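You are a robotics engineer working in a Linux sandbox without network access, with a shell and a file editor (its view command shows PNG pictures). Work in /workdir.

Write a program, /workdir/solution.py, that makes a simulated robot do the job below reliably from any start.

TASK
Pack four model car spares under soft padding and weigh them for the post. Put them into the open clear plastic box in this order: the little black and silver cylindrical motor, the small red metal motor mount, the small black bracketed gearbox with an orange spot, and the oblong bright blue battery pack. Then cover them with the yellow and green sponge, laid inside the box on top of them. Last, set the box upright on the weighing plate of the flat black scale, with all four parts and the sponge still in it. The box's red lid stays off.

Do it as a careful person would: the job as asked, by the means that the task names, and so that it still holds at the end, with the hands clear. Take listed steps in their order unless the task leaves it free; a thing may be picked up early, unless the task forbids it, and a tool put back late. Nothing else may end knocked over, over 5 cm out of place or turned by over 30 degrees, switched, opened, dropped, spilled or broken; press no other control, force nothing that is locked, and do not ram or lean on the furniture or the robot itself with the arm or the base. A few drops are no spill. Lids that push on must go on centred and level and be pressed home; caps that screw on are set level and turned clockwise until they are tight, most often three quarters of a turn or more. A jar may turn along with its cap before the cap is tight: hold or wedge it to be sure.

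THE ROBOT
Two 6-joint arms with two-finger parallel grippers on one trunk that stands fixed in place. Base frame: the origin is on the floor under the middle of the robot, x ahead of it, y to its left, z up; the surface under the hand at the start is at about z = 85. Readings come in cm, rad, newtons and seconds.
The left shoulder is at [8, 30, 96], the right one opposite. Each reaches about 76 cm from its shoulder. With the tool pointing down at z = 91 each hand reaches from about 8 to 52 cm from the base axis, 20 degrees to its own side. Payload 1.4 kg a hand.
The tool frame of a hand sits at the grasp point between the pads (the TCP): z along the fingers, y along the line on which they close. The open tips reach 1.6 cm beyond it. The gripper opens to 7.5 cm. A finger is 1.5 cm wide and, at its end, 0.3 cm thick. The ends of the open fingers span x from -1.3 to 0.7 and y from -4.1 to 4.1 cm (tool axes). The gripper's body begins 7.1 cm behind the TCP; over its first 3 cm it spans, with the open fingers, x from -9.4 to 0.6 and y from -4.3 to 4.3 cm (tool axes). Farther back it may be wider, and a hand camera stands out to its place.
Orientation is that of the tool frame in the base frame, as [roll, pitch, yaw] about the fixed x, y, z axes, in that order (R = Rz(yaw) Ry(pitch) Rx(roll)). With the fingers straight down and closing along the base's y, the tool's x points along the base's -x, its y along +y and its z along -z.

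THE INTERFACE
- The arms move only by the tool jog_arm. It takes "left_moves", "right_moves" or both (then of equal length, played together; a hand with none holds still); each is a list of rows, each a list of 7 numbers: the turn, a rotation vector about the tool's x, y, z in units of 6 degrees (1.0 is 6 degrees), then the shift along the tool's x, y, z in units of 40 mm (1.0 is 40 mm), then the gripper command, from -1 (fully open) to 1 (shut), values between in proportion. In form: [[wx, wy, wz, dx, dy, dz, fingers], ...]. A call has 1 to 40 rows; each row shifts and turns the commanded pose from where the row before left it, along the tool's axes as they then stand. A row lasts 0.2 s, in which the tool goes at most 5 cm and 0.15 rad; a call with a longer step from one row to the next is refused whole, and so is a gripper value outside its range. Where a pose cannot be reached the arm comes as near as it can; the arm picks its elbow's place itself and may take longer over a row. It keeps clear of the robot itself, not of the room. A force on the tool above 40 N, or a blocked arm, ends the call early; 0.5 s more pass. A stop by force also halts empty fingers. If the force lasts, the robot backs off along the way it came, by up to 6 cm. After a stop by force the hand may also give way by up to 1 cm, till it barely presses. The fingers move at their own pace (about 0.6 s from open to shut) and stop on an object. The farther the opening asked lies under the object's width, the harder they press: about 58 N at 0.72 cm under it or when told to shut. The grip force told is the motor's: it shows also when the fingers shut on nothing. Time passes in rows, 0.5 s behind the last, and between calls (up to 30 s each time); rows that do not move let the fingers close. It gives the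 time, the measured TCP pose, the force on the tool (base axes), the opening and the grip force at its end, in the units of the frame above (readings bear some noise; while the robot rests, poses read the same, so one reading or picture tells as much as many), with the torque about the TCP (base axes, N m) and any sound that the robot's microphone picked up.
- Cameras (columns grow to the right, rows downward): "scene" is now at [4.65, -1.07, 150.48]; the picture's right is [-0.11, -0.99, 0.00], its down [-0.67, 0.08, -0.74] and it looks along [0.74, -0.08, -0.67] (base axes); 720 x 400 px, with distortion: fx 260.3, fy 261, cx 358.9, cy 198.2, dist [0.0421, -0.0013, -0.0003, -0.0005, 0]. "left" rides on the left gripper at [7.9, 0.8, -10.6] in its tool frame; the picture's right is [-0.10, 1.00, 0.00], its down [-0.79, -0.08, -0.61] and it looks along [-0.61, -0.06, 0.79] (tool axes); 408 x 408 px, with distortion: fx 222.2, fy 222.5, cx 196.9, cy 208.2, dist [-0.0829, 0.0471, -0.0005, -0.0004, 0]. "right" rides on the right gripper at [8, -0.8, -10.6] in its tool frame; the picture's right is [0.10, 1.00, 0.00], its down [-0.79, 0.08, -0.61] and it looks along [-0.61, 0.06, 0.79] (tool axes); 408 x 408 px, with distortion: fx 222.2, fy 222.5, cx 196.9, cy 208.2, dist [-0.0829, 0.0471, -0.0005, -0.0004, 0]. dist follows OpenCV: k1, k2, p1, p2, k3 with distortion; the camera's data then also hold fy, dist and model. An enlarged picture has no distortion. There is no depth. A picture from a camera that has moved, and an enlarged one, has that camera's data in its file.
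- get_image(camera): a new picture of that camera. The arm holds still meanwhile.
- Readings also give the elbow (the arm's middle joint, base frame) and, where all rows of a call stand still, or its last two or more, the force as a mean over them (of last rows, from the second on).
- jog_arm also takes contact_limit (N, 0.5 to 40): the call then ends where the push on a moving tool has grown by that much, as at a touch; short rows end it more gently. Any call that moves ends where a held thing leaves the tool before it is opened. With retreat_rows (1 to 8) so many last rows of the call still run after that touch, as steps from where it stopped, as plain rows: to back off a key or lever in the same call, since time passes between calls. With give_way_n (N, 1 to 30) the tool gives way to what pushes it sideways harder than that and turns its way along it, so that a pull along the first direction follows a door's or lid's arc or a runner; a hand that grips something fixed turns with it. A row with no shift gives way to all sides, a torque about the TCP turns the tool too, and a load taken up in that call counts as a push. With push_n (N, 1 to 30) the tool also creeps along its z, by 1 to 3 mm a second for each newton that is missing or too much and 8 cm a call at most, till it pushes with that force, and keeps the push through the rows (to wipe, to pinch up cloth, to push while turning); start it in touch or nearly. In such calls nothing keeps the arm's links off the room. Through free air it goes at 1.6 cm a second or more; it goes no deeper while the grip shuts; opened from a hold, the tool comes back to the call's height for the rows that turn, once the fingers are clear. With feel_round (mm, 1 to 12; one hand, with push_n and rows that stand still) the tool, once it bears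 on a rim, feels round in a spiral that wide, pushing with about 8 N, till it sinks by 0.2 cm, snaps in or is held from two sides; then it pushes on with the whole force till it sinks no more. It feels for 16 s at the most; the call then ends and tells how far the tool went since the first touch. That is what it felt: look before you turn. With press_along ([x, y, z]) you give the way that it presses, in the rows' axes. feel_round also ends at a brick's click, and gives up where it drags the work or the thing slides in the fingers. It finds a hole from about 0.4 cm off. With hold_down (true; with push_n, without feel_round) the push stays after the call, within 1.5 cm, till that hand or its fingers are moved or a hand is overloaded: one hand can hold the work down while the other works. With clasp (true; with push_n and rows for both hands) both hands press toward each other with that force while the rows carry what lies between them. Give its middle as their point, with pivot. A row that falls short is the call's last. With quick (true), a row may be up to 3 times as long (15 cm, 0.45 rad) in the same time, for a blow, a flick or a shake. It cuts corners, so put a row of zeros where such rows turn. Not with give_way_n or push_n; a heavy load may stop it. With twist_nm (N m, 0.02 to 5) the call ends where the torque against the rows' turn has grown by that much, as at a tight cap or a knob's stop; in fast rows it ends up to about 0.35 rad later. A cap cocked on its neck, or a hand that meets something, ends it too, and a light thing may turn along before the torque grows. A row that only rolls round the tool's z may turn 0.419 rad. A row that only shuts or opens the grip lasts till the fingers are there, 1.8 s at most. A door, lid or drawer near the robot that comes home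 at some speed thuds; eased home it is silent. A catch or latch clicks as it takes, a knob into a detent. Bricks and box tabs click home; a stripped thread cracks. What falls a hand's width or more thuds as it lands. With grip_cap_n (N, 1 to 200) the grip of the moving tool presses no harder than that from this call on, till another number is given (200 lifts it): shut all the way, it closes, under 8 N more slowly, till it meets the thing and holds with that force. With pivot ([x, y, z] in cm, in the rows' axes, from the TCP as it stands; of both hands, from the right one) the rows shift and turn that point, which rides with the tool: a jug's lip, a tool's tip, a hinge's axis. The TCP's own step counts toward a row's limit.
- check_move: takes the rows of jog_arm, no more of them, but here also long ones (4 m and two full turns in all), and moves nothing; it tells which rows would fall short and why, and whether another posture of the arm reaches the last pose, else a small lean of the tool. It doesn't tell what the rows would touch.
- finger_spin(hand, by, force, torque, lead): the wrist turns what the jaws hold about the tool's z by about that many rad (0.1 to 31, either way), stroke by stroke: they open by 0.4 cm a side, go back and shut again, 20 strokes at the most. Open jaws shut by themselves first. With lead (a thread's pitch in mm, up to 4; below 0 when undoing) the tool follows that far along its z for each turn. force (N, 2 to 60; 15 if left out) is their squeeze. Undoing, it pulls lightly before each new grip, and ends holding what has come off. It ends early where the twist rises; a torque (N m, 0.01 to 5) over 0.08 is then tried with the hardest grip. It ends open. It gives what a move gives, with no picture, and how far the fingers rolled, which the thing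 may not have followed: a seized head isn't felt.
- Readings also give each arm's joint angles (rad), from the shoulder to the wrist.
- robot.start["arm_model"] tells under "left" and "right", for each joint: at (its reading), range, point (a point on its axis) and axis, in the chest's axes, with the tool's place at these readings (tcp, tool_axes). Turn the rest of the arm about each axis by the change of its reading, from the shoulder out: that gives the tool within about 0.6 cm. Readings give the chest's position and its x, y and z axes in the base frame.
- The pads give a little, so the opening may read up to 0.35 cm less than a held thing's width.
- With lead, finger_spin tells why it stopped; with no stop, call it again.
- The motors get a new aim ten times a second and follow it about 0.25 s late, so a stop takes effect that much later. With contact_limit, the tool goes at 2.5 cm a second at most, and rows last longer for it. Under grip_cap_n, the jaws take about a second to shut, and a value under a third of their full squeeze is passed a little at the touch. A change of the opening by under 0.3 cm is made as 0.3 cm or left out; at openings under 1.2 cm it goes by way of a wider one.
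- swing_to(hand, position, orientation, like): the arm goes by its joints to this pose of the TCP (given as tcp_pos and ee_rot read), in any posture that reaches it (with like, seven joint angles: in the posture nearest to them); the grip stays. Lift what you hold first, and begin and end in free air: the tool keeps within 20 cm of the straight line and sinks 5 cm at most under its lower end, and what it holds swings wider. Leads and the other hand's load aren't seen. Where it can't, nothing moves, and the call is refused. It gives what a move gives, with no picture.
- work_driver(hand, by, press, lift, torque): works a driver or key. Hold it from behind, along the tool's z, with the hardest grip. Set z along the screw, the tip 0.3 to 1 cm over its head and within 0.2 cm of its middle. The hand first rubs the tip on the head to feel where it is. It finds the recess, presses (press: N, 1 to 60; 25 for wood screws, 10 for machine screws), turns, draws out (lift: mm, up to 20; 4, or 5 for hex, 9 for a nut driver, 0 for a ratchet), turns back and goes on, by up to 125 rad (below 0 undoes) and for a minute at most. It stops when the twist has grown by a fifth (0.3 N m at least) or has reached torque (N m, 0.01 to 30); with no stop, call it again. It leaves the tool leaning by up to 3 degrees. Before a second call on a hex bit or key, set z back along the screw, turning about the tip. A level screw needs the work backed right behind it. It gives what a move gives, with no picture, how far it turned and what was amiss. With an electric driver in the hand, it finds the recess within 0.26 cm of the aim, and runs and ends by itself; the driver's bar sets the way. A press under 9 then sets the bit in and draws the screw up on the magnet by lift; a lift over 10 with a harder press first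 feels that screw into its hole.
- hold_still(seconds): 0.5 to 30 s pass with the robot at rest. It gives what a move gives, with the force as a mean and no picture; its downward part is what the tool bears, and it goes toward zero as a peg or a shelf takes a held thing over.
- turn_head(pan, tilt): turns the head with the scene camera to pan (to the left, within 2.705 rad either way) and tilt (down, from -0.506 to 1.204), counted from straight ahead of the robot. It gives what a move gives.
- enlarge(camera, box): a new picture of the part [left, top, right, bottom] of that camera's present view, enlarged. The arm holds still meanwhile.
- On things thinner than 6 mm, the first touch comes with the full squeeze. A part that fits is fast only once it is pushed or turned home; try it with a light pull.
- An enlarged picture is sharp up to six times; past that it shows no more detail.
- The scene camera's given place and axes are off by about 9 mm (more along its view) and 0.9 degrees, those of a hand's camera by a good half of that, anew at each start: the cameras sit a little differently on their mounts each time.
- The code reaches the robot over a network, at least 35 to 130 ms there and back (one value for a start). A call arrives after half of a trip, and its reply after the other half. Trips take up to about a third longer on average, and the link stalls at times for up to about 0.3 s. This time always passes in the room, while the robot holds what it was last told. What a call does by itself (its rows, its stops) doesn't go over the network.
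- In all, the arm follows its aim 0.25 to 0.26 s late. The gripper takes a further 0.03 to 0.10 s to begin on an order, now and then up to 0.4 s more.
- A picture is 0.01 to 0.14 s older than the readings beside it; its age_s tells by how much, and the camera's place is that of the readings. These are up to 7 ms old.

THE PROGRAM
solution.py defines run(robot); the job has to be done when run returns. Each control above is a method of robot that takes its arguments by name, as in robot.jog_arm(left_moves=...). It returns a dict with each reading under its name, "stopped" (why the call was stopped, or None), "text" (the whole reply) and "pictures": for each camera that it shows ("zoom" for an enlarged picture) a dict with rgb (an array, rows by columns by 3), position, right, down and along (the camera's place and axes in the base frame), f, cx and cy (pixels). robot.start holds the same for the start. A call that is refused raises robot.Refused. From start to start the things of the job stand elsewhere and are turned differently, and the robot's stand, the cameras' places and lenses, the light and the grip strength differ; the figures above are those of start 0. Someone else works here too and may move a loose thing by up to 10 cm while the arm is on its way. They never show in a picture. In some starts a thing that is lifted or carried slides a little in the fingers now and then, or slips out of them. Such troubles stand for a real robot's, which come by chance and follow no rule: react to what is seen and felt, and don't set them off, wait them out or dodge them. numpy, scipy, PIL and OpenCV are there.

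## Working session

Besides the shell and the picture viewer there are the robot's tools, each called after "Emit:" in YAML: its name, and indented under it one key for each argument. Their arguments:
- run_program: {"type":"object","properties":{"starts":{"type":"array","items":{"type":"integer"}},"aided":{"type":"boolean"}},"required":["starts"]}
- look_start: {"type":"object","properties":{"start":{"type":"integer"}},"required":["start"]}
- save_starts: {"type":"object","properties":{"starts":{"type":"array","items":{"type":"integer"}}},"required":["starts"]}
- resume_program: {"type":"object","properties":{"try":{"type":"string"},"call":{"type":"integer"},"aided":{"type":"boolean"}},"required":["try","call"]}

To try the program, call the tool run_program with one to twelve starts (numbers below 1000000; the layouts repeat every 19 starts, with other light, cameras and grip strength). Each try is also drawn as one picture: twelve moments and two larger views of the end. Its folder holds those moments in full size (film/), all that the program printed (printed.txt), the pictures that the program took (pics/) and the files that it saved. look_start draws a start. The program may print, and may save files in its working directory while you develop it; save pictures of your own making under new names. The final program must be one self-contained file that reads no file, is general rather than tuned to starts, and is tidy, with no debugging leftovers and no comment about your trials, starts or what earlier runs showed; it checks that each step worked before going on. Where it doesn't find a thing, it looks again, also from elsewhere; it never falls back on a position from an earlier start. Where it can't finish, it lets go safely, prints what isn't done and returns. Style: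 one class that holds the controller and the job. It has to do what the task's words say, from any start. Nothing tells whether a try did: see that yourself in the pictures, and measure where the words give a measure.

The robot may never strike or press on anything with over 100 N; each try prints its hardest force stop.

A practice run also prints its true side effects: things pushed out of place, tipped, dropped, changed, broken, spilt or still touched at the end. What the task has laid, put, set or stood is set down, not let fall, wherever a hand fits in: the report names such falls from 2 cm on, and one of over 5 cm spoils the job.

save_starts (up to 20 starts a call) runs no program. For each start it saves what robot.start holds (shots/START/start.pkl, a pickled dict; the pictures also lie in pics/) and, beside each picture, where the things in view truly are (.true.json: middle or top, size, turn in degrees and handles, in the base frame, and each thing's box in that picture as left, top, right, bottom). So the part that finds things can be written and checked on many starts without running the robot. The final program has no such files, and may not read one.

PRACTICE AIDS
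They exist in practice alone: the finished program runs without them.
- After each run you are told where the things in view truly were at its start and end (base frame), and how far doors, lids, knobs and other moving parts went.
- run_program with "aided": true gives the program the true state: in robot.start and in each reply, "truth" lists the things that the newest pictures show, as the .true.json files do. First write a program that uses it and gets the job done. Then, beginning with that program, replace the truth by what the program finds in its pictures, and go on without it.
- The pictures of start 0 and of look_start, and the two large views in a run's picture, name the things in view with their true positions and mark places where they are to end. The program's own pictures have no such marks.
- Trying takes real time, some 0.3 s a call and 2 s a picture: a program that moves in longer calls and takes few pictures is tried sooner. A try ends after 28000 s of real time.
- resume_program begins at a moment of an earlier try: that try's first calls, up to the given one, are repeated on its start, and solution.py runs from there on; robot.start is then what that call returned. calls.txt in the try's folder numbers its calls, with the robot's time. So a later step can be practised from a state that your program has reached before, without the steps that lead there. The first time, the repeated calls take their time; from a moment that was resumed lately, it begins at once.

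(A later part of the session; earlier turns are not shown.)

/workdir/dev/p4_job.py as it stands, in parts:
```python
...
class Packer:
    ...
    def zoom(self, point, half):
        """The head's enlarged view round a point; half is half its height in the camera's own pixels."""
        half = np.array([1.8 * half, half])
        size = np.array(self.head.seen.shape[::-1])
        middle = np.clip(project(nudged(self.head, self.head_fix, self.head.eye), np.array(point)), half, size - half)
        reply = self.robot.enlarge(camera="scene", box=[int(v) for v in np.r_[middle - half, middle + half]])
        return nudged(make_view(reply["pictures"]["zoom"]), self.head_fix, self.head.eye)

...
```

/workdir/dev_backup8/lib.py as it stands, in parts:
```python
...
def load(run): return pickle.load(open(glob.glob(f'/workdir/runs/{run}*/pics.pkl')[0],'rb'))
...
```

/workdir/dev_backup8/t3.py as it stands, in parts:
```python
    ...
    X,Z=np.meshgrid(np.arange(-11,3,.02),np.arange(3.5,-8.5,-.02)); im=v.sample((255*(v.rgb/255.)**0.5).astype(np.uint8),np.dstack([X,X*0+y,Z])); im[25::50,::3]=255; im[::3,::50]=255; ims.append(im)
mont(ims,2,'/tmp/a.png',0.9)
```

Emit:
resume_program:
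  try: "038_start2032"
  call: 43
  aided: true

```text
start 2032: the program ran to its end; ended at 484 s after 215 calls; force stops 0; side effects: none; picture: runs/039_start2032/film.png
truly, at the start (base frame, cm): brushless motor middle [44.9, 7.2, 85.8], turned -99.0 degrees; food box middle [45.0, -5.0, 88.0], turned -90.0 degrees; motor mount middle [39.9, 13.1, 85.5], turned -113.0 degrees; small bracketed gearbox middle [55.6, 19.1, 85.6], turned -6.0 degrees; small battery pack middle [64.0, 18.4, 85.5], turned -2.0 degrees; sponge middle [60.9, -21.1, 86.6]; scale pan top [59.2, -5.0, 86.8], turned 90.0 degrees; scale middle [61.0, -5.0, 85.9], turned 90.0 degrees; scale tare button middle [69.6, 0.5, 86.9], slid to -0.0 (shut 0.0, open 0.2); front right wheel middle [73.1, -58.0, 96.6], turned to -0.0 degrees (shut 0.0, open 360.0); light kit lead middle [74.3, -58.5, 85.9], turned -90.0 degrees
truly, at the end (base frame, cm): brushless motor middle [57.5, -4.1, 88.0], turned 177.0 degrees; food box middle [59.1, -4.7, 89.8], turned -89.0 degrees; motor mount middle [61.1, -4.8, 87.7], turned -88.0 degrees; small bracketed gearbox middle [59.3, -7.6, 87.8], turned -18.0 degrees; small battery pack middle [60.1, -2.0, 87.7], turned -6.0 degrees; sponge middle [59.3, -5.2, 90.2]; scale pan top [59.2, -5.0, 86.8], turned 90.0 degrees
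truly, parts that move: scale tare button slides from 0 (shut) to 2 (open) mm: -0 at the start, -0 to -0 on the way, -0 at the end; front right wheel turns from 0 (shut) to 360 (open) degrees: -0 at the start, -0 to -0 on the way, -0 at the end; battery strap turns from 0 (shut) to 180 (open) degrees: 180 at the start, 180 to 180 on the way, 180 at the end; front left wheel turns from 0 (shut) to 360 (open) degrees: -0 at the start, -0 to -0 on the way, -0 at the end; steering stick turns from 0 (shut) to 25 (open) degrees: -0 at the start, -0 to -0 on the way, -0 at the end; rear right wheel turns from 0 (shut) to 360 (open) degrees: -0 at the start, -0 to -0 on the way, -0 at the end; charger mode key slides from 0 (shut) to 1 (open) mm: -0 at the start, -0 to -0 on the way, -0 at the end; radio power switch slides from 0 (shut) to 10 (open) mm: 0 at the start, 0 to 0 on the way, 0 at the end
```

```bash
cd /workdir/dev; echo >> p2_find.py; python3 sumry.py 039; python3 cover.py 039 | head -1; awk '/TRANSFER motor/{f=1} /TRANSFER mount/{f=0} f' ../runs/039_start2032/dev.log | grep -E 'find_packed|SEARCH|search|viewpoint|pic |is_placed|PICK' | cut -c1-150 | tail -30
```

```text
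039_start2032 483.1 mot:fp0@106 mot:SEARCH@106 mot:reg0@189 mot:reg0@189 mot:fp0@222 mou:fp0@268 gea:fp0@330 bat:fp0@387 w4.62 spo:reg0@412 spo:reg0@412 (0.71,0.49 y2 s0.93) (0.71,0.38 y2 s0.92) 
039_start2032 100% 100% 100% 100% len 7.7 mid +0.6 z [np.float64(86.2), np.float64(85.9), np.float64(86.0), np.float64(85.9)] 88.4
 115.3     pic 12 lookl
 122.8     viewpoint -> <cost 0.7 [49.33 -0.45 98.50 | -75 35 0] left> 0.0s
 122.8     viewpoint -> <cost 0.1 [47.96 -18.13 98.50 | 4 10 0] right> 0.0s
 127.3     pic 13 lookr
 132.2     viewpoint -> <cost 0.1 [49.75 22.07 98.50 | -88 10 0] left> 0.0s
 132.2     viewpoint -> <cost 0.3 [42.53 12.31 98.50 | 26 35 0] right> 0.0s
 139.6     pic 14 lookl
 147.3     viewpoint -> <cost 0.7 [35.08 -16.34 98.50 | -19 35 0] left> 0.0s
 147.3     viewpoint -> <cost 0.1 [50.32 -19.08 98.50 | -60 20 0] right> 0.0s
 152.8     pic 15 lookr
 158.6     viewpoint -> <cost 0.2 [59.04 24.13 98.50 | -40 30 0] left> 0.0s
 158.6     viewpoint -> <cost 1.1 [37.98 10.13 98.50 | 21 30 0] right> 0.0s
 164.3     pic 16 lookl
 170.3     viewpoint -> <cost 1.1 [51.52 5.77 98.50 | -59 30 0] left> 0.0s
 170.3     viewpoint -> <cost 0.3 [58.10 -15.33 98.50 | -19 35 0] right> 0.0s
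 176.6     pic 17 lookr
 182.3     viewpoint -> <cost 0.1 [44.42 40.06 98.50 | -94 10 0] left> 0.0s
 182.3     viewpoint -> <cost 1.1 [35.26 16.51 98.50 | 39 35 0] right> 0.0s
 189.0     pic 18 lookl
 196.6     viewpoint -> <cost 0.3 [55.71 7.15 98.50 | -59 35 0] left> 0.0s
 196.6     viewpoint -> <cost 0.3 [51.77 -1.31 98.50 | 9 35 0] right> 0.0s
 203.5     pic 19 lookl
 210.7     viewpoint -> <cost 2.7 [44.83 -3.20 98.50 | -85 30 0] left> 0.0s
 210.7     viewpoint -> <cost 0.4 [47.17 -13.29 98.50 | 37 10 0] right> 0.0s
 216.3     pic 20 lookr
 222.6     find_packed motor -> (-0.56,-1.44,0.4 y86 s0.77) 0.1s
 222.6 search -> (-0.56,-1.44,0.4 y86 s0.77)
 222.6     pic 21 zoom36
 222.6     find_packed motor -> None 0.1s
 222.6 is_placed -> True
```

```bash
cd /workdir; python3 - <<'E'
import glob,os,cv2,json,numpy as np
def pick(run):
    d=glob.glob(f'/workdir/runs/038*{run}')[0]
    z=[f for f in sorted(glob.glob(d+'/pics/*zoom.png')) if int(os.path.basename(f)[:3])>26]
    F=[json.load(open(f[:-3]+'json')) for f in z]
    ff=[j.get('f') or j.get('fx') for j in F]
    return z,ff
z,ff=pick('2066')
wide=[f for f,a in zip(z,ff) if a<min(ff)*1.2]
print(len(wide))
ims=[]
for f in wide[:20]:
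    im=cv2.imread(f); h,w=im.shape[:2]; im=im[int(h*.05):int(h*.9),int(w*.05):int(w*.8)]; im=cv2.resize(im,(256,160),interpolation=cv2.INTER_AREA)
    cv2.putText(im,'2066 '+os.path.basename(f)[:3],(4,14),0,0.45,(0,255,255),1); ims.append(im)
while len(ims)%5: ims.append(np.zeros_like(ims[0]))
for run in ('2066','2024','2030'):
    z,ff=pick(run); n=[int(os.path.basename(f)[:3]) for f in z]
    sel=[z[i+1] for i in range(len(z)-1) if n[i+1]==n[i]+1 and n[i]>45][-5:]
    for f in sel:
        im=cv2.resize(cv2.imread(f),(256,160),interpolation=cv2.INTER_AREA); cv2.putText(im,run+' '+os.path.basename(f)[:3],(4,14),0,0.45,(0,255,255),1); ims.append(im)
cv2.imwrite('/tmp/a.png',np.vstack([np.hstack(ims[i:i+5]) for i in range(0,len(ims),5)]))
E
```

```text
17
```

View /tmp/a.png

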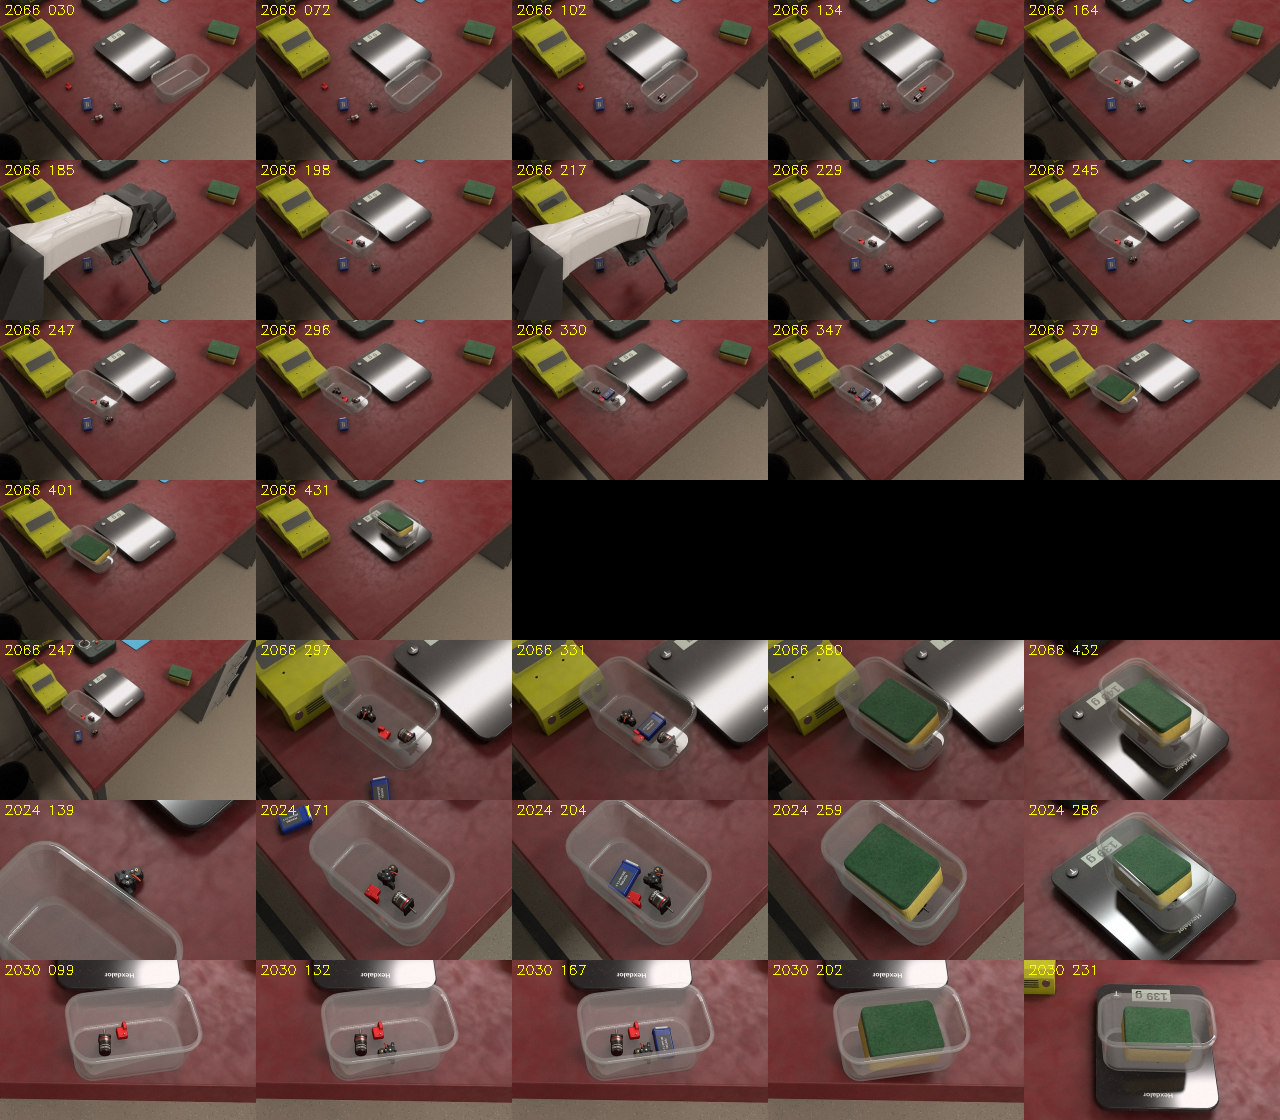

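```bash
cd /workdir; ls runs/038_start2066/pics | grep png | awk -F_ '$1>160 && $1<300 || $1>378' | tr '\n' ' '; python3 - <<'E'
import glob,os,cv2,numpy as np
d='/workdir/runs/038_start2066'
fs=[f for f in sorted(glob.glob(d+'/pics/*.png')) if 'zoom' not in f and (175<int(os.path.basename(f)[:3])<296)]
ims=[]
for f in fs[:8]:
    im=cv2.resize(cv2.imread(f),(310,310),interpolation=cv2.INTER_AREA)[:230]
    cv2.putText(im,os.path.basename(f),(4,14),0,0.45,(0,255,255),1); ims.append(im)
while len(ims)%4: ims.append(np.zeros_like(ims[0]))
cv2.imwrite('/tmp/a.png',np.vstack([np.hstack(ims[i:i+4]) for i in range(0,len(ims),4)]))
E
```

```text
164_zoom.png 165_zoom.png 168_left.png 182_left.png 185_zoom.png 198_zoom.png 199_zoom.png 203_left.png 214_left.png 217_zoom.png 229_zoom.png 230_zoom.png 233_left.png 245_zoom.png 246_zoom.png 247_zoom.png 251_right.png 256_left.png 261_left.png 265_left.png 279_left.png 296_zoom.png 297_zoom.png 379_zoom.png 380_zoom.png 382_left.png 385_left.png 401_zoom.png 404_left.png 407_left.png 419_zoom.png 431_zoom.png 432_zoom.png 
```

View /tmp/a.png

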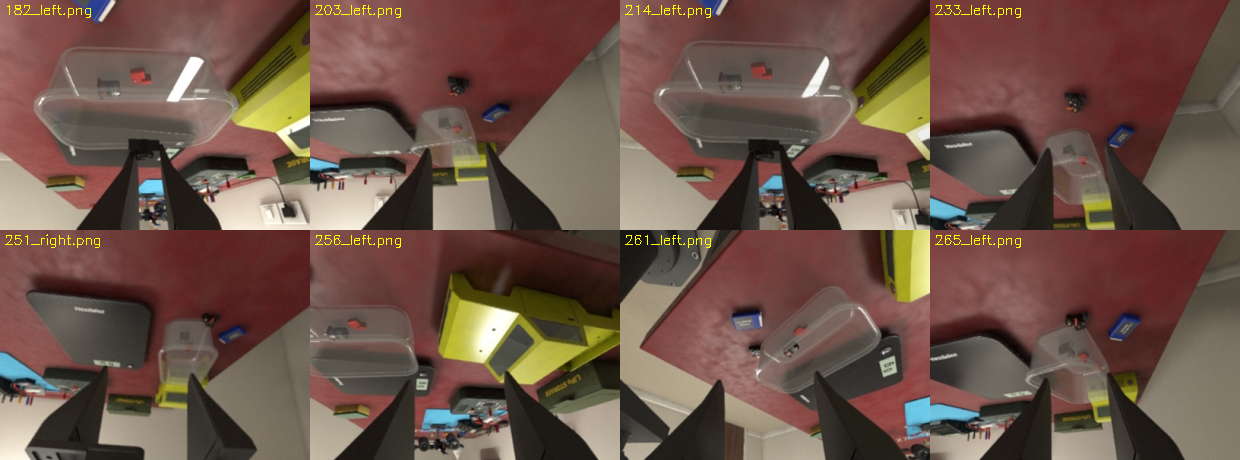

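```bash
cd /workdir/dev && ls && wc -l p*.py && cat build.sh && grep -n "def " p4_job.py
```

```text
__pycache__
base_exp.py
build.sh
clean.py
cover.py
e1.py
e2.py
e3.py
ed.py
endpics.py
kin.py
lg.sh
lib.py
p1_head.py
p2_find.py
p3_plan.py
p4_job.py
p9_dev.py
p9w.py
p9x.py
p9y.py
p9z.py
reg.py
show_truth.py
showpics.py
sumry.py
t1.py
t10.py
t11.py
t12.py
t13.py
t14.py
t15.py
t16.py
t17.py
t18.py
t19.py
t2.py
t20.py
t21.py
t22.py
t23.py
t24.py
t25.py
t26.py
t27.py
t28.py
t29.py
t3.py
t30.py
t31.py
t32.py
t33.py
t34.py
t35.py
t36.py
t37.py
t38.py
t39.py
t4.py
t40.py
t41.py
t42.py
t43.py
t44.py
t5.py
t6.py
t7.py
t8.py
t9.py
viz.py
  305 p1_head.py
  246 p2_find.py
  462 p3_plan.py
  591 p4_job.py
   92 p9_dev.py
   22 p9w.py
    6 p9x.py
   17 p9y.py
   17 p9z.py
 1758 total
#!/bin/bash
cd /workdir/dev
cat p1_head.py p2_find.py p3_plan.py p4_job.py > clean.py
if [ "$1" = final ]; then cp clean.py ../solution.py; else cat clean.py p9_dev.py > ../solution.py; fi
python -m py_compile clean.py && (python -m pyflakes clean.py 2>/dev/null || true); wc -l clean.py
16:def mounted(view, pose):
25:    def __init__(self, robot):
36:    def call(self, control, **arguments):
42:    def reading(self, hand):
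47:    def pose(self, hand):
52:    def jog(self, hand, steps, **limits):
58:    def move(self, hand, goal, pace=3.0, **limits):
72:    def miss(self, hand, goal):
77:    def settle_at(self, hand, goal, tolerance, pace=1.0, **limits):
86:    def shrug(self, hand):
94:    def withdraw(self, hand, goal, pace):
99:    def above(self, hand, pose, z):
107:    def travel(self, hand, goal, z=TRAVEL_Z, pace=3.0):
114:    def park(self, hand):
119:    def set_fingers(self, hand, opening, **limits):
123:    def width(self, hand):
128:    def zoom(self, point, half):
136:    def hand_view(self, hand):
147:    def look(self, hand):
160:    def correct(hand, reading, true_axes, true_position):
166:    def make_chart(self, tiles):
172:    def vantages(self, hand):
186:    def calibrate(self, hand):
205:    def set_up(self):
222:    def find_box(self, views):
240:    def recognise(self, views, things, close_view):
259:    def survey(self, known=()):
263:    def glance(self, points):
273:    def search(self, name):
296:    def name_parts(self, spots, wanted, things, close_view):
316:    def see_packed(self, views, name):
323:    def see_cover(self, views):
332:    def is_placed(self, name, laid=None):
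356:    def refit(self, view, name):
366:    def vantage(self, hand, name, hover):
372:    def descend(self, hand, pose, rises):
380:    def holds(self, hand):
385:    def inspect(self, hand, name, hover):
399:    def pick(self, name, plan):
427:    def aim_at_box(self, hand):
450:    def aim_at_scale(self, hand):
460:    def carry(self, hand, goal):
467:    def release(self, hand, pose):
483:    def put(self, hand):
504:    def put_aside(self, hand, pose):
512:    def fetch_box(self, plan):
520:    def draw_nearer(self, name, plan):
531:    def advance(self, name):
554:    def transfer(self, name):
569:    def let_go(self):
577:    def run(self):
590:def run(robot):
```

```bash
cd /workdir/dev && cat p4_job.py
```

```text
# ------------------------------------------------------------------------------------ the packer

CHART_LOW, CHART_HIGH = np.array([28.0, -58.0]), np.array([92.0, 50.0])
WORK_MIDDLE = np.array([55.0, -2.0, TABLE])
CHART_TILES = [[x, y, TABLE] for x, y in ((46, 20), (68, 22), (46, -24), (68, -26), (56, -2))]
SEARCH_PLACES = [[x, y, TABLE] for x, y in ((50, 16), (52, -22), (64, 20), (66, -18), (44, 34), (60, 0))]
FLOOR_PATCHES = [prism(6.5, 3, 0, 2.5), *(prism(3, 1.5, 0, 1.5, at) for at in product((-3.5, 3.5), (-1.8, 1.8)))]
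LOOK_RISE, PRESS_DEPTH, TRIES = 7.8, 2.0, 10
READING_DOUBT = np.array([0.08] * 3 + [1.0] * 3)
POSTURE_DOUBTS = np.array([[0.006] * 3 + [0.5, 0.5, 0.2], [0.025] * 3 + [0.7, 0.7, 0.3]])
STILL_SCORE = {"box": 0.33, "sponge": 0.5, **dict.fromkeys(PARTS, 0.33)}
SHINE_WEIGHT = {"motor": 2.0, "gearbox": -2.0}
GRIP_FORCE = {"sponge": 8.0, "box": 200.0, **dict.fromkeys(PARTS, 25.0)}


def mounted(view, pose):
    """A view given in the tool's frame, in the base frame."""
    axes = tool_axes(pose)
    return changed(view, eye=pose[:3] + axes @ view.eye, axes=axes @ view.axes)


class Packer:
    """Moves the arms, keeps track of the things, and does the job step by step."""

    def __init__(self, robot):
        self.robot, self.state = robot, dict(robot.start)
        self.hands = [Record(name=name, side=side, shoulder=SHOULDER * [1, side, 1], shift=np.zeros(3),
                             twist=np.zeros(3), lens=np.zeros(3), matched=False, opening=FULL_OPENING, load=None)
                      for name, side in SIDES.items()]
        self.head, self.head_fix, self.chart, self.table = None, np.zeros(6), None, None
        self.things, self.packed, self.missed = {}, {}, {}
        self.sponge_sunk = False  # whether it has been seen or felt to lie under the rim

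    # ---- moving

    def call(self, control, **arguments):
        """Uses one of the robot's controls and keeps its readings."""
        reply = getattr(self.robot, control)(**arguments)
        self.state.update(reply)
        return reply

    def reading(self, hand):
        """The tool's position and axes as the motors tell them."""
        return (np.array(self.state[hand.name + "_tcp_pos"], float),
                Rotation.from_euler("xyz", self.state[hand.name + "_ee_rot"]).as_matrix())

    def pose(self, hand):
        """Where the tool truly is, as far as its camera has shown."""
        position, axes = self.reading(hand)
        return tool_pose(position + hand.shift, skew(hand, position, axes) @ axes)

    def jog(self, hand, steps, **limits):
        """Plays rows of six numbers with the hand's opening, and tells whether they ran to their end."""
        rows = [[*map(float, step), 1 - 2 * hand.opening / FULL_OPENING] for step in steps]
        return all(not self.call("jog_arm", **{hand.name + "_moves": rows[first:first + 40]}, **limits)["stopped"]
                   for first in range(0, len(rows), 40))

    def move(self, hand, goal, pace=3.0, **limits):
        """Goes to a pose at about this many cm a row, easing in and out."""
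        start = self.pose(hand)
        way = route(hand, start, goal, np.linspace(0, 1, 9))
        turns = Rotation.from_matrix(tool_axes(way))
        length = np.maximum(np.linalg.norm(np.diff(way[:, :3], axis=0), axis=1),
                            34 * (turns[:-1].inv() * turns[1:]).magnitude()).max() * 8
        times = np.linspace(0, 1, int(length / pace) + 2)
        position, axes = as_read(hand, route(hand, start, goal, times - 0.07 * np.sin(2 * np.pi * times)))
        turns = Rotation.from_matrix(axes)
        steps = np.c_[(turns[:-1].inv() * turns[1:]).as_rotvec() / rad(6),
                      turns[:-1].inv().apply(np.diff(position, axis=0)) / 4]
        return self.jog(hand, steps, **limits)

    def miss(self, hand, goal):
        """How far the tool is from a pose, in cm; a tenth of a rad counts as half a cm."""
        error = self.pose(hand) - goal
        return max(np.linalg.norm(error[:3]), 5 * np.abs(wrap(error[3:])).max())

    def settle_at(self, hand, goal, tolerance, pace=1.0, **limits):
        """Moves to a pose and makes up for what the soft joints fall short by."""
        for _ in range(3):
            if not self.move(hand, goal, pace, **limits):
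                return False
            if self.miss(hand, goal) < tolerance:
                break
        return True

    def shrug(self, hand):
        """Raises the tool a little by the shoulder alone: it lags, and the wrist would dip the fingers meanwhile."""
        start = self.pose(hand)
        for _ in range(3):
            self.move(hand, shrugged(hand, self.pose(hand), 2.0), 1.0)
            if self.pose(hand)[2] > start[2] + 0.3:
                break

    def withdraw(self, hand, goal, pace):
        """Goes up to a pose from a touch."""
        self.shrug(hand)
        self.settle_at(hand, goal, 0.8, pace)

    def above(self, hand, pose, z):
        """The pose raised to this height, tilted and drawn in as far as the arm needs for that."""
        inward, tilt = combinations(np.arange(0, 25, 0.5), rad([0, 5, -5, 10, -10]))
        poses = np.tile(raised(pose, max(z - pose[2], 0)), (len(tilt), 1))
        poses[:, :2] -= np.outer(inward, [np.cos(bearing(hand, pose)), np.sin(bearing(hand, pose))])
        poses[:, 4] += tilt
        return poses[np.argmin(inward + 12 * np.abs(tilt) + 100 * (joint_room(hand, poses) < 0.03))]

    def travel(self, hand, goal, z=TRAVEL_Z, pace=3.0):
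        """Goes to a pose by way of a height that clears the things on the table."""
        for pose in (self.above(hand, self.pose(hand), z), self.above(hand, goal, z), goal):
            if self.miss(hand, pose) > 0.6 and not self.move(hand, pose, pace):
                return False
        return True

    def park(self, hand):
        """Takes the hand out to its side, clear of the table and of the head's view."""
        hand.opening = FULL_OPENING
        self.travel(hand, np.array([22, hand.side * 55, 101, hand.side * rad(57), rad(10), 0]))

    def set_fingers(self, hand, opening, **limits):
        hand.opening = opening
        self.jog(hand, np.zeros((4, 6)), **limits)

    def width(self, hand):
        return self.state[hand.name + "_grip_width"]

    # ---- seeing

    def zoom(self, point, half):
        """The head's enlarged view round a point; half is half its height in the camera's own pixels."""
        half = np.array([1.8 * half, half])
        size = np.array(self.head.seen.shape[::-1])
        middle = np.clip(project(nudged(self.head, self.head_fix, self.head.eye), np.array(point)), half, size - half)
        reply = self.robot.enlarge(camera="scene", box=[int(v) for v in np.r_[middle - half, middle + half]])
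        return nudged(make_view(reply["pictures"]["zoom"]), self.head_fix, self.head.eye)

    def hand_view(self, hand):
        """A new picture of the hand's camera, in the tool's frame, without the fingers and their load."""
        view = make_view(self.robot.get_image(camera=hand.name)["pictures"][hand.name])
        position, axes = self.reading(hand)
        view = changed(view, eye=axes.T @ (view.eye - position) + hand.lens, axes=axes.T @ view.axes)
        edges = finger_edges(self.width(hand), np.array(FINGER_Z))
        pieces = [finger[:, k:k + 2].reshape(-1, 3) for finger in edges for k in range(len(FINGER_Z) - 1)]
        if hand.load and hand.load.name != "box":
            pieces.append(hand.load.corners)
        return changed(view, seen=(~grown(paint(view, pieces), 4)).astype(np.float32))

    def look(self, hand):
        """Corrects the hand's pose by the table's grain, and gives its camera's view."""
        view, pose = self.hand_view(hand), self.pose(hand)
        for doubt in POSTURE_DOUBTS:
            match = register(self.chart, mounted(view, pose), pose[:3], doubt, 14)
            hand.matched = match and np.linalg.norm(hand.shift + match.nudge[3:]) < 2.5
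            if hand.matched:
                spin, shift = turn(match.nudge[:3]), match.nudge[3:]
                self.correct(hand, self.reading(hand), spin @ tool_axes(pose), pose[:3] + shift)
                break
        return mounted(view, self.pose(hand))

    @staticmethod
    def correct(hand, reading, true_axes, true_position):
        """Notes by how much the hand's readings are off: a shift, and a twist of each wrist joint."""
        position, axes = reading
        error = Rotation.from_matrix(true_axes @ axes.T).as_rotvec()
        hand.shift, hand.twist = true_position - position, np.linalg.solve(wrist(hand, position, axes)[2], error)

    def make_chart(self, tiles):
        """Joins the head's views into a chart of the table, with its grain and its outline."""
        self.chart = stitch(tiles, CHART_LOW, CHART_HIGH, GRAIN_PER_CM)
        self.chart.pattern = grain(self.chart, self.chart.grid)[0]
        self.table = read_colours(self.chart).table

    def vantages(self, hand):
        """Poses from which the hand sees much bare table, best first and well apart."""
        swing, out = combinations(rad(np.arange(-55, 56, 5)), np.arange(38, 57, 3))
        spots = hand.shoulder[:2] + out[:, None] * np.c_[np.cos(swing), np.sin(swing)]
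        poses = np.c_[spots, np.full(len(out), TRAVEL_Z), swing, rad(np.clip(1.8 * (out - 36), 5, 35)), 0 * out]
        bare = blur(bare_table(self.chart), 5 * GRAIN_PER_CM)
        scores = sample(self.chart, bare, np.insert(spots, 2, TABLE, axis=1)[None])[0] - 0.004 * out
        free = (joint_room(hand, poses) > 0.03) & (look_up(self.things["clutter"], "gaps", poses) > 5)
        chosen = []
        for pose in poses[free][np.argsort(-scores[free])]:
            if all(np.linalg.norm(pose[:2] - other[:2]) > 12 for other in chosen):
                chosen.append(pose)
        return chosen

    def calibrate(self, hand):
        """Finds the hand camera's place on the hand, and matches two of its views with the chart."""
        sightings = []
        for pose in self.vantages(hand)[:5]:
            self.travel(hand, pose)
            view, reading = self.hand_view(hand), self.reading(hand)
            shift = camera_shift(view)
            hand.lens = hand.lens + shift
            view = mounted(changed(view, eye=view.eye + shift), tool_pose(*reading))
            match = register(self.chart, view, reading[0], READING_DOUBT, 30)
            if match:
                sightings.append(changed(match, view=view, tcp=reading[0], hand=hand, reading=reading))
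            if len(sightings) == 2:
                break
        self.park(hand)
        if not sightings:
            raise RuntimeError(f"the {hand.name} hand's camera does not recognise the table")
        return sightings

    def set_up(self):
        """Clears the head's view, charts the table, and brings the three cameras into agreement."""
        for hand in self.hands:
            self.park(hand)
        self.call("turn_head", pan=0.0, tilt=0.9)
        self.head = make_view(self.robot.get_image(camera="scene")["pictures"]["scene"])
        tiles = [self.zoom(point, 50) for point in CHART_TILES] + [self.zoom(WORK_MIDDLE, 100)]
        self.make_chart(tiles)
        self.things = self.recognise(tiles, {}, None)
        sightings = [sighting for hand in self.hands for sighting in self.calibrate(hand)]
        self.head_fix, *nudges = head_nudge(self.head, sightings)
        for sighting, nudge in zip(sightings, nudges):
            position, axes = sighting.reading
            self.correct(sighting.hand, sighting.reading, turn(nudge[:3]) @ axes, position + nudge[3:])
        self.make_chart([nudged(tile, self.head_fix, self.head.eye) for tile in tiles])
        self.survey()

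    def find_box(self, views):
        """The box on the table, on the scale or aslant on its edge, or None. Its x axis keeps its direction."""
        old, scale = self.things.get("box", Record(at=WORK_MIDDLE, yaw=rad(-90))), self.things.get("scale")
        box, yaws = fit_box(views, old.at, 1.5, old.yaw + rad([-4, 0, 4])), old.yaw + rad(np.arange(-88, 91, 4))
        if box.score < 0.6:
            other = fit_box(views, WORK_MIDDLE, 32, yaws)
            box = other if other.score > box.score + 0.05 * (box.score > 0.4) else box
        if box.score < 0.45 and scale:
            other = fit_tipped_box(views, scale, yaws)
            if other.score > max(box.score + 0.1, 0.45):
                return other
        if box.score < 0.4:
            return None
        on_scale = bool(scale) and distance("scale", scale, box.at * [1, 1, 0]) < 0
        level, height = TABLE + on_scale * SHAPES["scale"].size[2], SHAPES["box"].size[2]
        near = cast(views[0].eye, box.at + height * UP - views[0].eye, level + height) - height * UP
        return fit_box(views, near, 1.0, box.yaw + rad([-2, 0, 2]))

    def recognise(self, views, things, close_view):
        """Adds to the known things those that these views show on the table, and maps what else is there."""
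        view, things = read_colours(stitch(views, CHART_LOW, CHART_HIGH, 8), self.table), dict(things)
        for name, find in (("box", lambda visible: self.find_box(views)),
                           ("scale", lambda visible: find_scale(view, visible, self.things.get("scale"))),
                           ("sponge", lambda visible: find_sponge(view, visible))):
            if name not in things and name not in self.packed:
                thing = find(view.known & ~covered(view, things))
                things.update({name: thing} if thing else {})
        visible = view.known & (~(covered(view, things) | shaded(view, things)) | view.blue | view.vivid)
        spots = [spot for spot in spot_parts(view, visible)
                 if "box" not in things or beside(to_local(things["box"], spot.at), 15, 8, RIM_CORNER) > 0]
        if close_view:
            wanted = [name for name in PARTS if name not in things and name not in self.packed]
            things.update(self.name_parts(spots, wanted, things, close_view))
        for spot in spots:
            visible &= np.linalg.norm(view.grid - spot.at, axis=-1) > 3
        return {"clutter": clutter_map(view, visible), **things}

    def survey(self, known=()):
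        """Finds what lies on the table in the head's view, besides the known things."""
        self.things = self.recognise([self.zoom(WORK_MIDDLE, 100)], known, lambda spot: self.zoom(spot.at, 25))

    def glance(self, points):
        """A view of these points from the hand that sees them best, or None."""
        best = min((viewpoint(hand, points, self.things) for hand in self.hands), key=lambda option: option.cost)
        if best.cost > WORST_COST:
            return None
        self.travel(best.hand, best.pose)
        view = self.look(best.hand)
        self.park(best.hand)
        return view

    def search(self, name):
        """Looks again with the head, then with the hands' cameras, first where the box hides the table.

        At last it looks into the box; a part that is found there is given in the box's frame."""
< truncated lines 277-294 >
...(f"the {name} is not to be seen")

    def name_parts(self, spots, wanted, things, close_view):
        """Tells by close views which of the small things is which of the wanted parts."""
        fits = {}
        for index, spot in enumerate(spots):
            names = [name for name in spot.names if name in wanted]
            known = [name for name in names
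                     if name in self.things and np.linalg.norm(self.things[name].at - spot.at) < 0.8]
            if known and known[0] != wanted[0]:
                fits[index, known[0]] = self.things[known[0]]
            elif names:
                views, yaws = [close_view(spot)], rad(np.arange(0, 360, 10))
                for name in names:
                    fits[index, name] = fit_small(views, self.table, things, name, spot.at, yaws)
        merits = np.zeros((len(spots), len(wanted)))
        for (index, name), fit in fits.items():
            if fit.score > 0.4:
                merits[index, wanted.index(name)] = 2 + fit.score + SHINE_WEIGHT.get(name, 0) * (fit.shine - 0.15)
        return {wanted[column]: fits[index, wanted[column]]
                for index, column in zip(*linear_sum_assignment(merits, maximize=True)) if merits[index, column]}

    def see_packed(self, views, name):
        """The part as these views show it on the box's floor, or None."""
        box = self.things["box"]
        others = {key: placed(box, self.packed[key]) if key in self.packed else self.things[key]
                  for key in PARTS if key != name and key in {**self.packed, **self.things}}
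        return find_packed(views, box, name, others)

    def see_cover(self, views):
        """The sponge as these views show it inside the box, or None. One that rests on the rim is noted as a thing."""
        box = self.things["box"]
        cover = find_cover(views, box, SPONGE_TOP)
        self.sponge_sunk = cover and (self.sponge_sunk or lies_flat(cover))
        if cover and not self.sponge_sunk:
            self.things["sponge"] = placed(box, find_cover(views, box, PERCHED_TOP) or cover)
        return cover if self.sponge_sunk else None

    def is_placed(self, name, laid=None):
        """Tells whether the head sees the thing where it belongs, and notes where the packed things lie.

        A part that is hidden by the rim counts as packed if it was laid there and the box has stayed."""
        box = self.things.get("box")
        if name == "box":
            scale = self.things.get("scale")
            return bool(box and scale and np.linalg.norm(to_local(scale, box.at)[:2] - [PLATE_OFFSET, 0]) < 2.2)
        self.packed.pop(name, None)
        if not box or name in self.things and not laid:
            return False
        views = [self.zoom(box.at + 2 * UP, 36)]
        thing = self.see_cover(views) if name == "sponge" else self.see_packed(views, name)
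        if not thing and name in PARTS and laid and name not in self.things:
            thing = laid if np.linalg.norm(laid.box.at - box.at) < 1.5 else None
        if thing:
            self.packed[name] = thing
            self.things.pop(name, None)
        for earlier in PARTS[:PARTS.index(name)] if name in PARTS else ():
            self.packed[earlier] = self.see_packed(views, earlier) or self.packed[earlier]
        return bool(thing)

    # ---- handling

    def refit(self, view, name):
        """The thing as this view shows it, if it is still at its last known place."""
        old = self.things[name]
        if name == "box":
            new, play = fit_box([view], old.at, 2.5, [old.yaw]), 2.5
        else:
            new, play = fit_small([view], self.table, self.things, name, old.at, [old.yaw]), 1.5
        still = new.score > STILL_SCORE[name] and np.abs(new.at - old.at).max() < play
        return changed(old, at=new.at) if still else None

    def vantage(self, hand, name, hover):
        """The pose over a thing, or one near it if the hand's camera could not see the thing well from there."""
        length, width, height = SHAPES[name].size
        top = to_world(self.things[name], np.insert(outline(length / 2, width / 2, width / 3), 2, height, axis=1))
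        return viewpoint(hand, top, self.things, hover).pose

    def descend(self, hand, pose, rises):
        """Goes down to a pose in stages, gently, till something bears the hand. Tells whether it got there."""
        for rise in rises:
            ran = self.settle_at(hand, backed(pose, rise), 0.22 if rise == rises[-1] else 0.45, contact_limit=18)
            if not ran or self.pose(hand)[2] > pose[2] + rise + 0.7:
                break
        return self.miss(hand, pose) < 0.6

    def holds(self, hand):
        """Whether the load still keeps the fingers apart."""
        least = {"box": 0.1, "sponge": 1.5}.get(hand.load.name, 0.6)
        return self.width(hand) > least

    def inspect(self, hand, name, hover):
        """Takes the hand over a thing, and gives the thing as its camera sees it, or None.

        If that camera misses the thing, the head has to see it at the same place once more."""
        old = self.things[name]
        confirmed = np.linalg.norm(self.missed.pop(name, np.inf) - old.at) < 0.8
        if not self.travel(hand, self.vantage(hand, name, None if confirmed else hover)):
            return None
        new = self.refit(self.look(hand), name)
        if not new and not confirmed:
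            self.missed[name] = old.at
            return None
        return new or old

    def pick(self, name, plan):
        """Takes the thing up, and tells whether the hand holds it."""
        hand, old, rise = plan.hand, self.things[name], PICK_RISE[name]
        hand.opening = FULL_OPENING if name == "box" else plan.opening
        new = self.inspect(hand, name, backed(plan.pose, LOOK_RISE))
        if not new:
            return False
        hand.opening, hover, matched = plan.opening, backed(carried(plan.pose, old, new), rise), hand.matched
        if self.miss(hand, hover) > 2.5:
            self.travel(hand, hover, TABLE + 11)
            self.look(hand)
            if hand.matched and not matched:  # the hand's first sighting was off by what has now been corrected
                new = old
        self.things[name], pose = new, carried(plan.pose, old, new)
        if self.descend(hand, pose, (2.8, 1.4, 0)):
            self.set_fingers(hand, 0.0, grip_cap_n=GRIP_FORCE[name])
            hand.load = load_of(name, new, self.pose(hand), plan.width)
            if name == "sponge":
                self.sponge_sunk = not on_table(new) and not self.holds(hand)
            if self.holds(hand):
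                self.withdraw(hand, lift_off(hand, hand.load, self.things), 1.0 if name == "box" else 1.8)
                if self.holds(hand):
                    return True
        hand.load = None
        self.set_fingers(hand, plan.opening)
        self.withdraw(hand, backed(np.r_[self.pose(hand)[:2], pose[2:]], rise), 2.0)
        return False

    def aim_at_box(self, hand):
        """Carries the load over the box. Gives the pose for setting it down there, or None."""
        name, start, confirmed = hand.load.name, self.pose(hand), False
        for _ in range(TRIES):
            old, place = self.things["box"], set_down(hand, hand.load, self.things, self.packed)
            if place is None:
                return None
            self.carry(hand, self.vantage(hand, "box", backed(place.pose, PLACE_RISE[name])))
            if not self.holds(hand):
                return None
            new = self.refit(self.look(hand), "box") or confirmed and old
            if new:
                self.things["box"] = new
                pose = carried(place.pose, old, new)
                self.carry(hand, backed(pose, PLACE_RISE[name]))
                return pose
            self.carry(hand, start)
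            new = self.find_box([self.zoom(WORK_MIDDLE, 100)])
            if new is None:
                return None
            self.things["box"], confirmed = new, np.linalg.norm(new.at - old.at) < 1
        return None

    def aim_at_scale(self, hand):
        """Carries the box over the scale. Gives the pose for setting it down there, or None."""
        scale, place = self.things["scale"], set_down(hand, hand.load, self.things, self.packed)
        if place is None:
            return None
        self.carry(hand, backed(place.pose, PLACE_RISE["box"]))
        view = stitch([self.zoom(scale.at, 60)], scale.at[:2] - 18, scale.at[:2] + 18, 8)
        bare = grown(bare_table(view), -1) & grown(silhouette(view, "scale", scale), -1.4 * view.per_cm)
        return None if bare.sum() > 6 * view.per_cm ** 2 else place.pose

    def carry(self, hand, goal):
        """Takes the load to a pose without letting it sink under the higher of the way's two ends."""
        if hand.load.name == "box":
            self.settle_at(hand, goal, 0.8, 1.3)
        elif self.miss(hand, goal) > 0.8:
            self.travel(hand, goal, max(goal[2], self.pose(hand)[2] - 0.5), 2.2)

    def release(self, hand, pose):
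        """Lets go and draws the fingers out.

        Fingers that meet the box's walls would lift it: they ease off, and open further a little higher up."""
        load, hand.load = hand.load, None
        opening = FULL_OPENING if load.name == "sponge" else release_opening(load)
        for _ in range(4):
            self.set_fingers(hand, opening)
            if self.width(hand) < opening - 0.1:
                self.set_fingers(hand, self.width(hand) - 0.32)
            if self.width(hand) > load.width + SLACK - 0.1:
                break
            self.shrug(hand)
        self.withdraw(hand, backed(pose, max(PLACE_RISE[load.name], 4.5)), 1.2)
        self.set_fingers(hand, FULL_OPENING)

    def put(self, hand):
        """Sets the load down at its place, or back where it was. Gives its pose in the box's frame, or None."""
        load = hand.load
        for fall in (1.1, 1.4, 1.8):  # how far over its place it may be held up
            pose = self.aim_at_scale(hand) if load.name == "box" else self.aim_at_box(hand)
            if pose is None or not self.holds(hand):
                break
            down = self.descend(hand, pose, (-0.2,) if load.name == "box" else (3.0, 1.4, 0))
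            if down and load.name == PARTS[-1]:
                pose = close_up(hand, pose, self.things, self.packed)
                self.settle_at(hand, pose, 0.3, 0.4, contact_limit=18)
            box, now, held = self.things["box"], self.pose(hand), self.holds(hand)
            if now[2] < pose[2] + fall or not held:
                self.release(hand, pose)
                corners = tool_points(now, load.corners)
                laid = Record(at=np.r_[corners.mean(0)[:2], corners[:, 2].min()], yaw=now[3] + load.yaw, box=box)
                return inside_box(box, laid) if held else None
            self.withdraw(hand, backed(pose, PLACE_RISE[load.name]), 1.2)
        self.put_aside(hand, load.source)
        return None

    def put_aside(self, hand, pose):
        """Sets the load down on the table."""
        if self.holds(hand):
            self.carry(hand, backed(pose, PICK_RISE[hand.load.name]))
            self.descend(hand, pose, (1.4, 0))
            self.release(hand, pose)
        hand.load = None

    def fetch_box(self, plan):
        """Stands the box at a handier place on the table."""
        if self.pick("box", plan):
            place = plan.destination(plan.hand, plan.hand.load, self.things, self.packed) or plan.place
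            self.put_aside(plan.hand, place.pose)
            self.things["box"] = plan.box
        self.park(plan.hand)

    def draw_nearer(self, name, plan):
        """Presses the fingertips on a thing that cannot be gripped where it lies, and slides it to a better place."""
        hand, hover = plan.hand, backed(plan.pose, DRAG_RISE)
        if self.inspect(hand, name, hover):
            hand.opening = plan.opening
            if self.travel(hand, hover, TABLE + 11) and self.settle_at(hand, raised(plan.pose, 1.2), 0.3):
                self.move(hand, raised(plan.pose, -PRESS_DEPTH), 0.8)
                self.move(hand, np.r_[plan.end[:2], self.pose(hand)[2], plan.end[3:]], 0.8)
            self.withdraw(hand, backed(self.pose(hand), DRAG_RISE), 1.5)
        self.park(hand)

    def advance(self, name):
        """Takes a thing to its place or, if that cannot be done well, prepares the way. Tells how it was laid."""
        carry_plan = partial(plan_transfer, self.hands, name, packed=self.packed)
        drag_plan = partial(plan_drag, self.hands, name)
        plan, fetch, drag, laid = carry_plan(self.things), None, None, None
        if name != "box":
            awkward = not plan or plan.place.cost > TIGHT_COST[name]
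            if awkward and grasp_options(self.hands, name, self.things, self.packed):
                fetch = plan_fetch(self.hands, self.things, self.packed, carry_plan)
            if not plan and not fetch and on_table(self.things[name]):
                drag = drag_plan(self.things)
                fetch = not drag and plan_fetch(self.hands, self.things, self.packed, drag_plan)
        if fetch and (not plan or fetch.cost < plan.cost):
            self.fetch_box(fetch)
        elif plan:
            laid = self.put(plan.hand) if self.pick(name, plan) else None
            self.park(plan.hand)
        elif drag:
            self.draw_nearer(name, drag)
        else:
            raise RuntimeError(f"the {name} is out of reach")
        return laid

    def transfer(self, name):
        """Brings a thing to its place, trying again till the head sees it there."""
        laid = None
        for _ in range(TRIES):
            if self.is_placed(name, laid):
                return
            missing = [needed for needed in ("box", "scale" if name == "box" else name) if needed not in self.things]
            if missing:
                laid = self.search(missing[0])
            else:
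                laid = self.advance(name)
                self.survey()
        if not self.is_placed(name, laid):
            raise RuntimeError(f"the {name} could not be brought to its place")

    def let_go(self):
        """Puts back what a hand still holds, and takes the hands clear."""
        for hand in self.hands:
            with suppress(self.robot.Refused):
                if hand.load:
                    self.put_aside(hand, hand.load.source)
                self.park(hand)

    def run(self):
        """Does the steps in order. The last two come up again, as a check that they still hold."""
        steps = [*PARTS, "sponge", "box", "sponge", "box"]
        try:
            self.set_up()
            while steps:
                self.transfer(steps[0])
                steps.pop(0)
        except Exception as trouble:
            print(f"Not done: {', '.join(dict.fromkeys(steps))} ({trouble}).")
            self.let_go()


def run(robot):
    Packer(robot).run()
```

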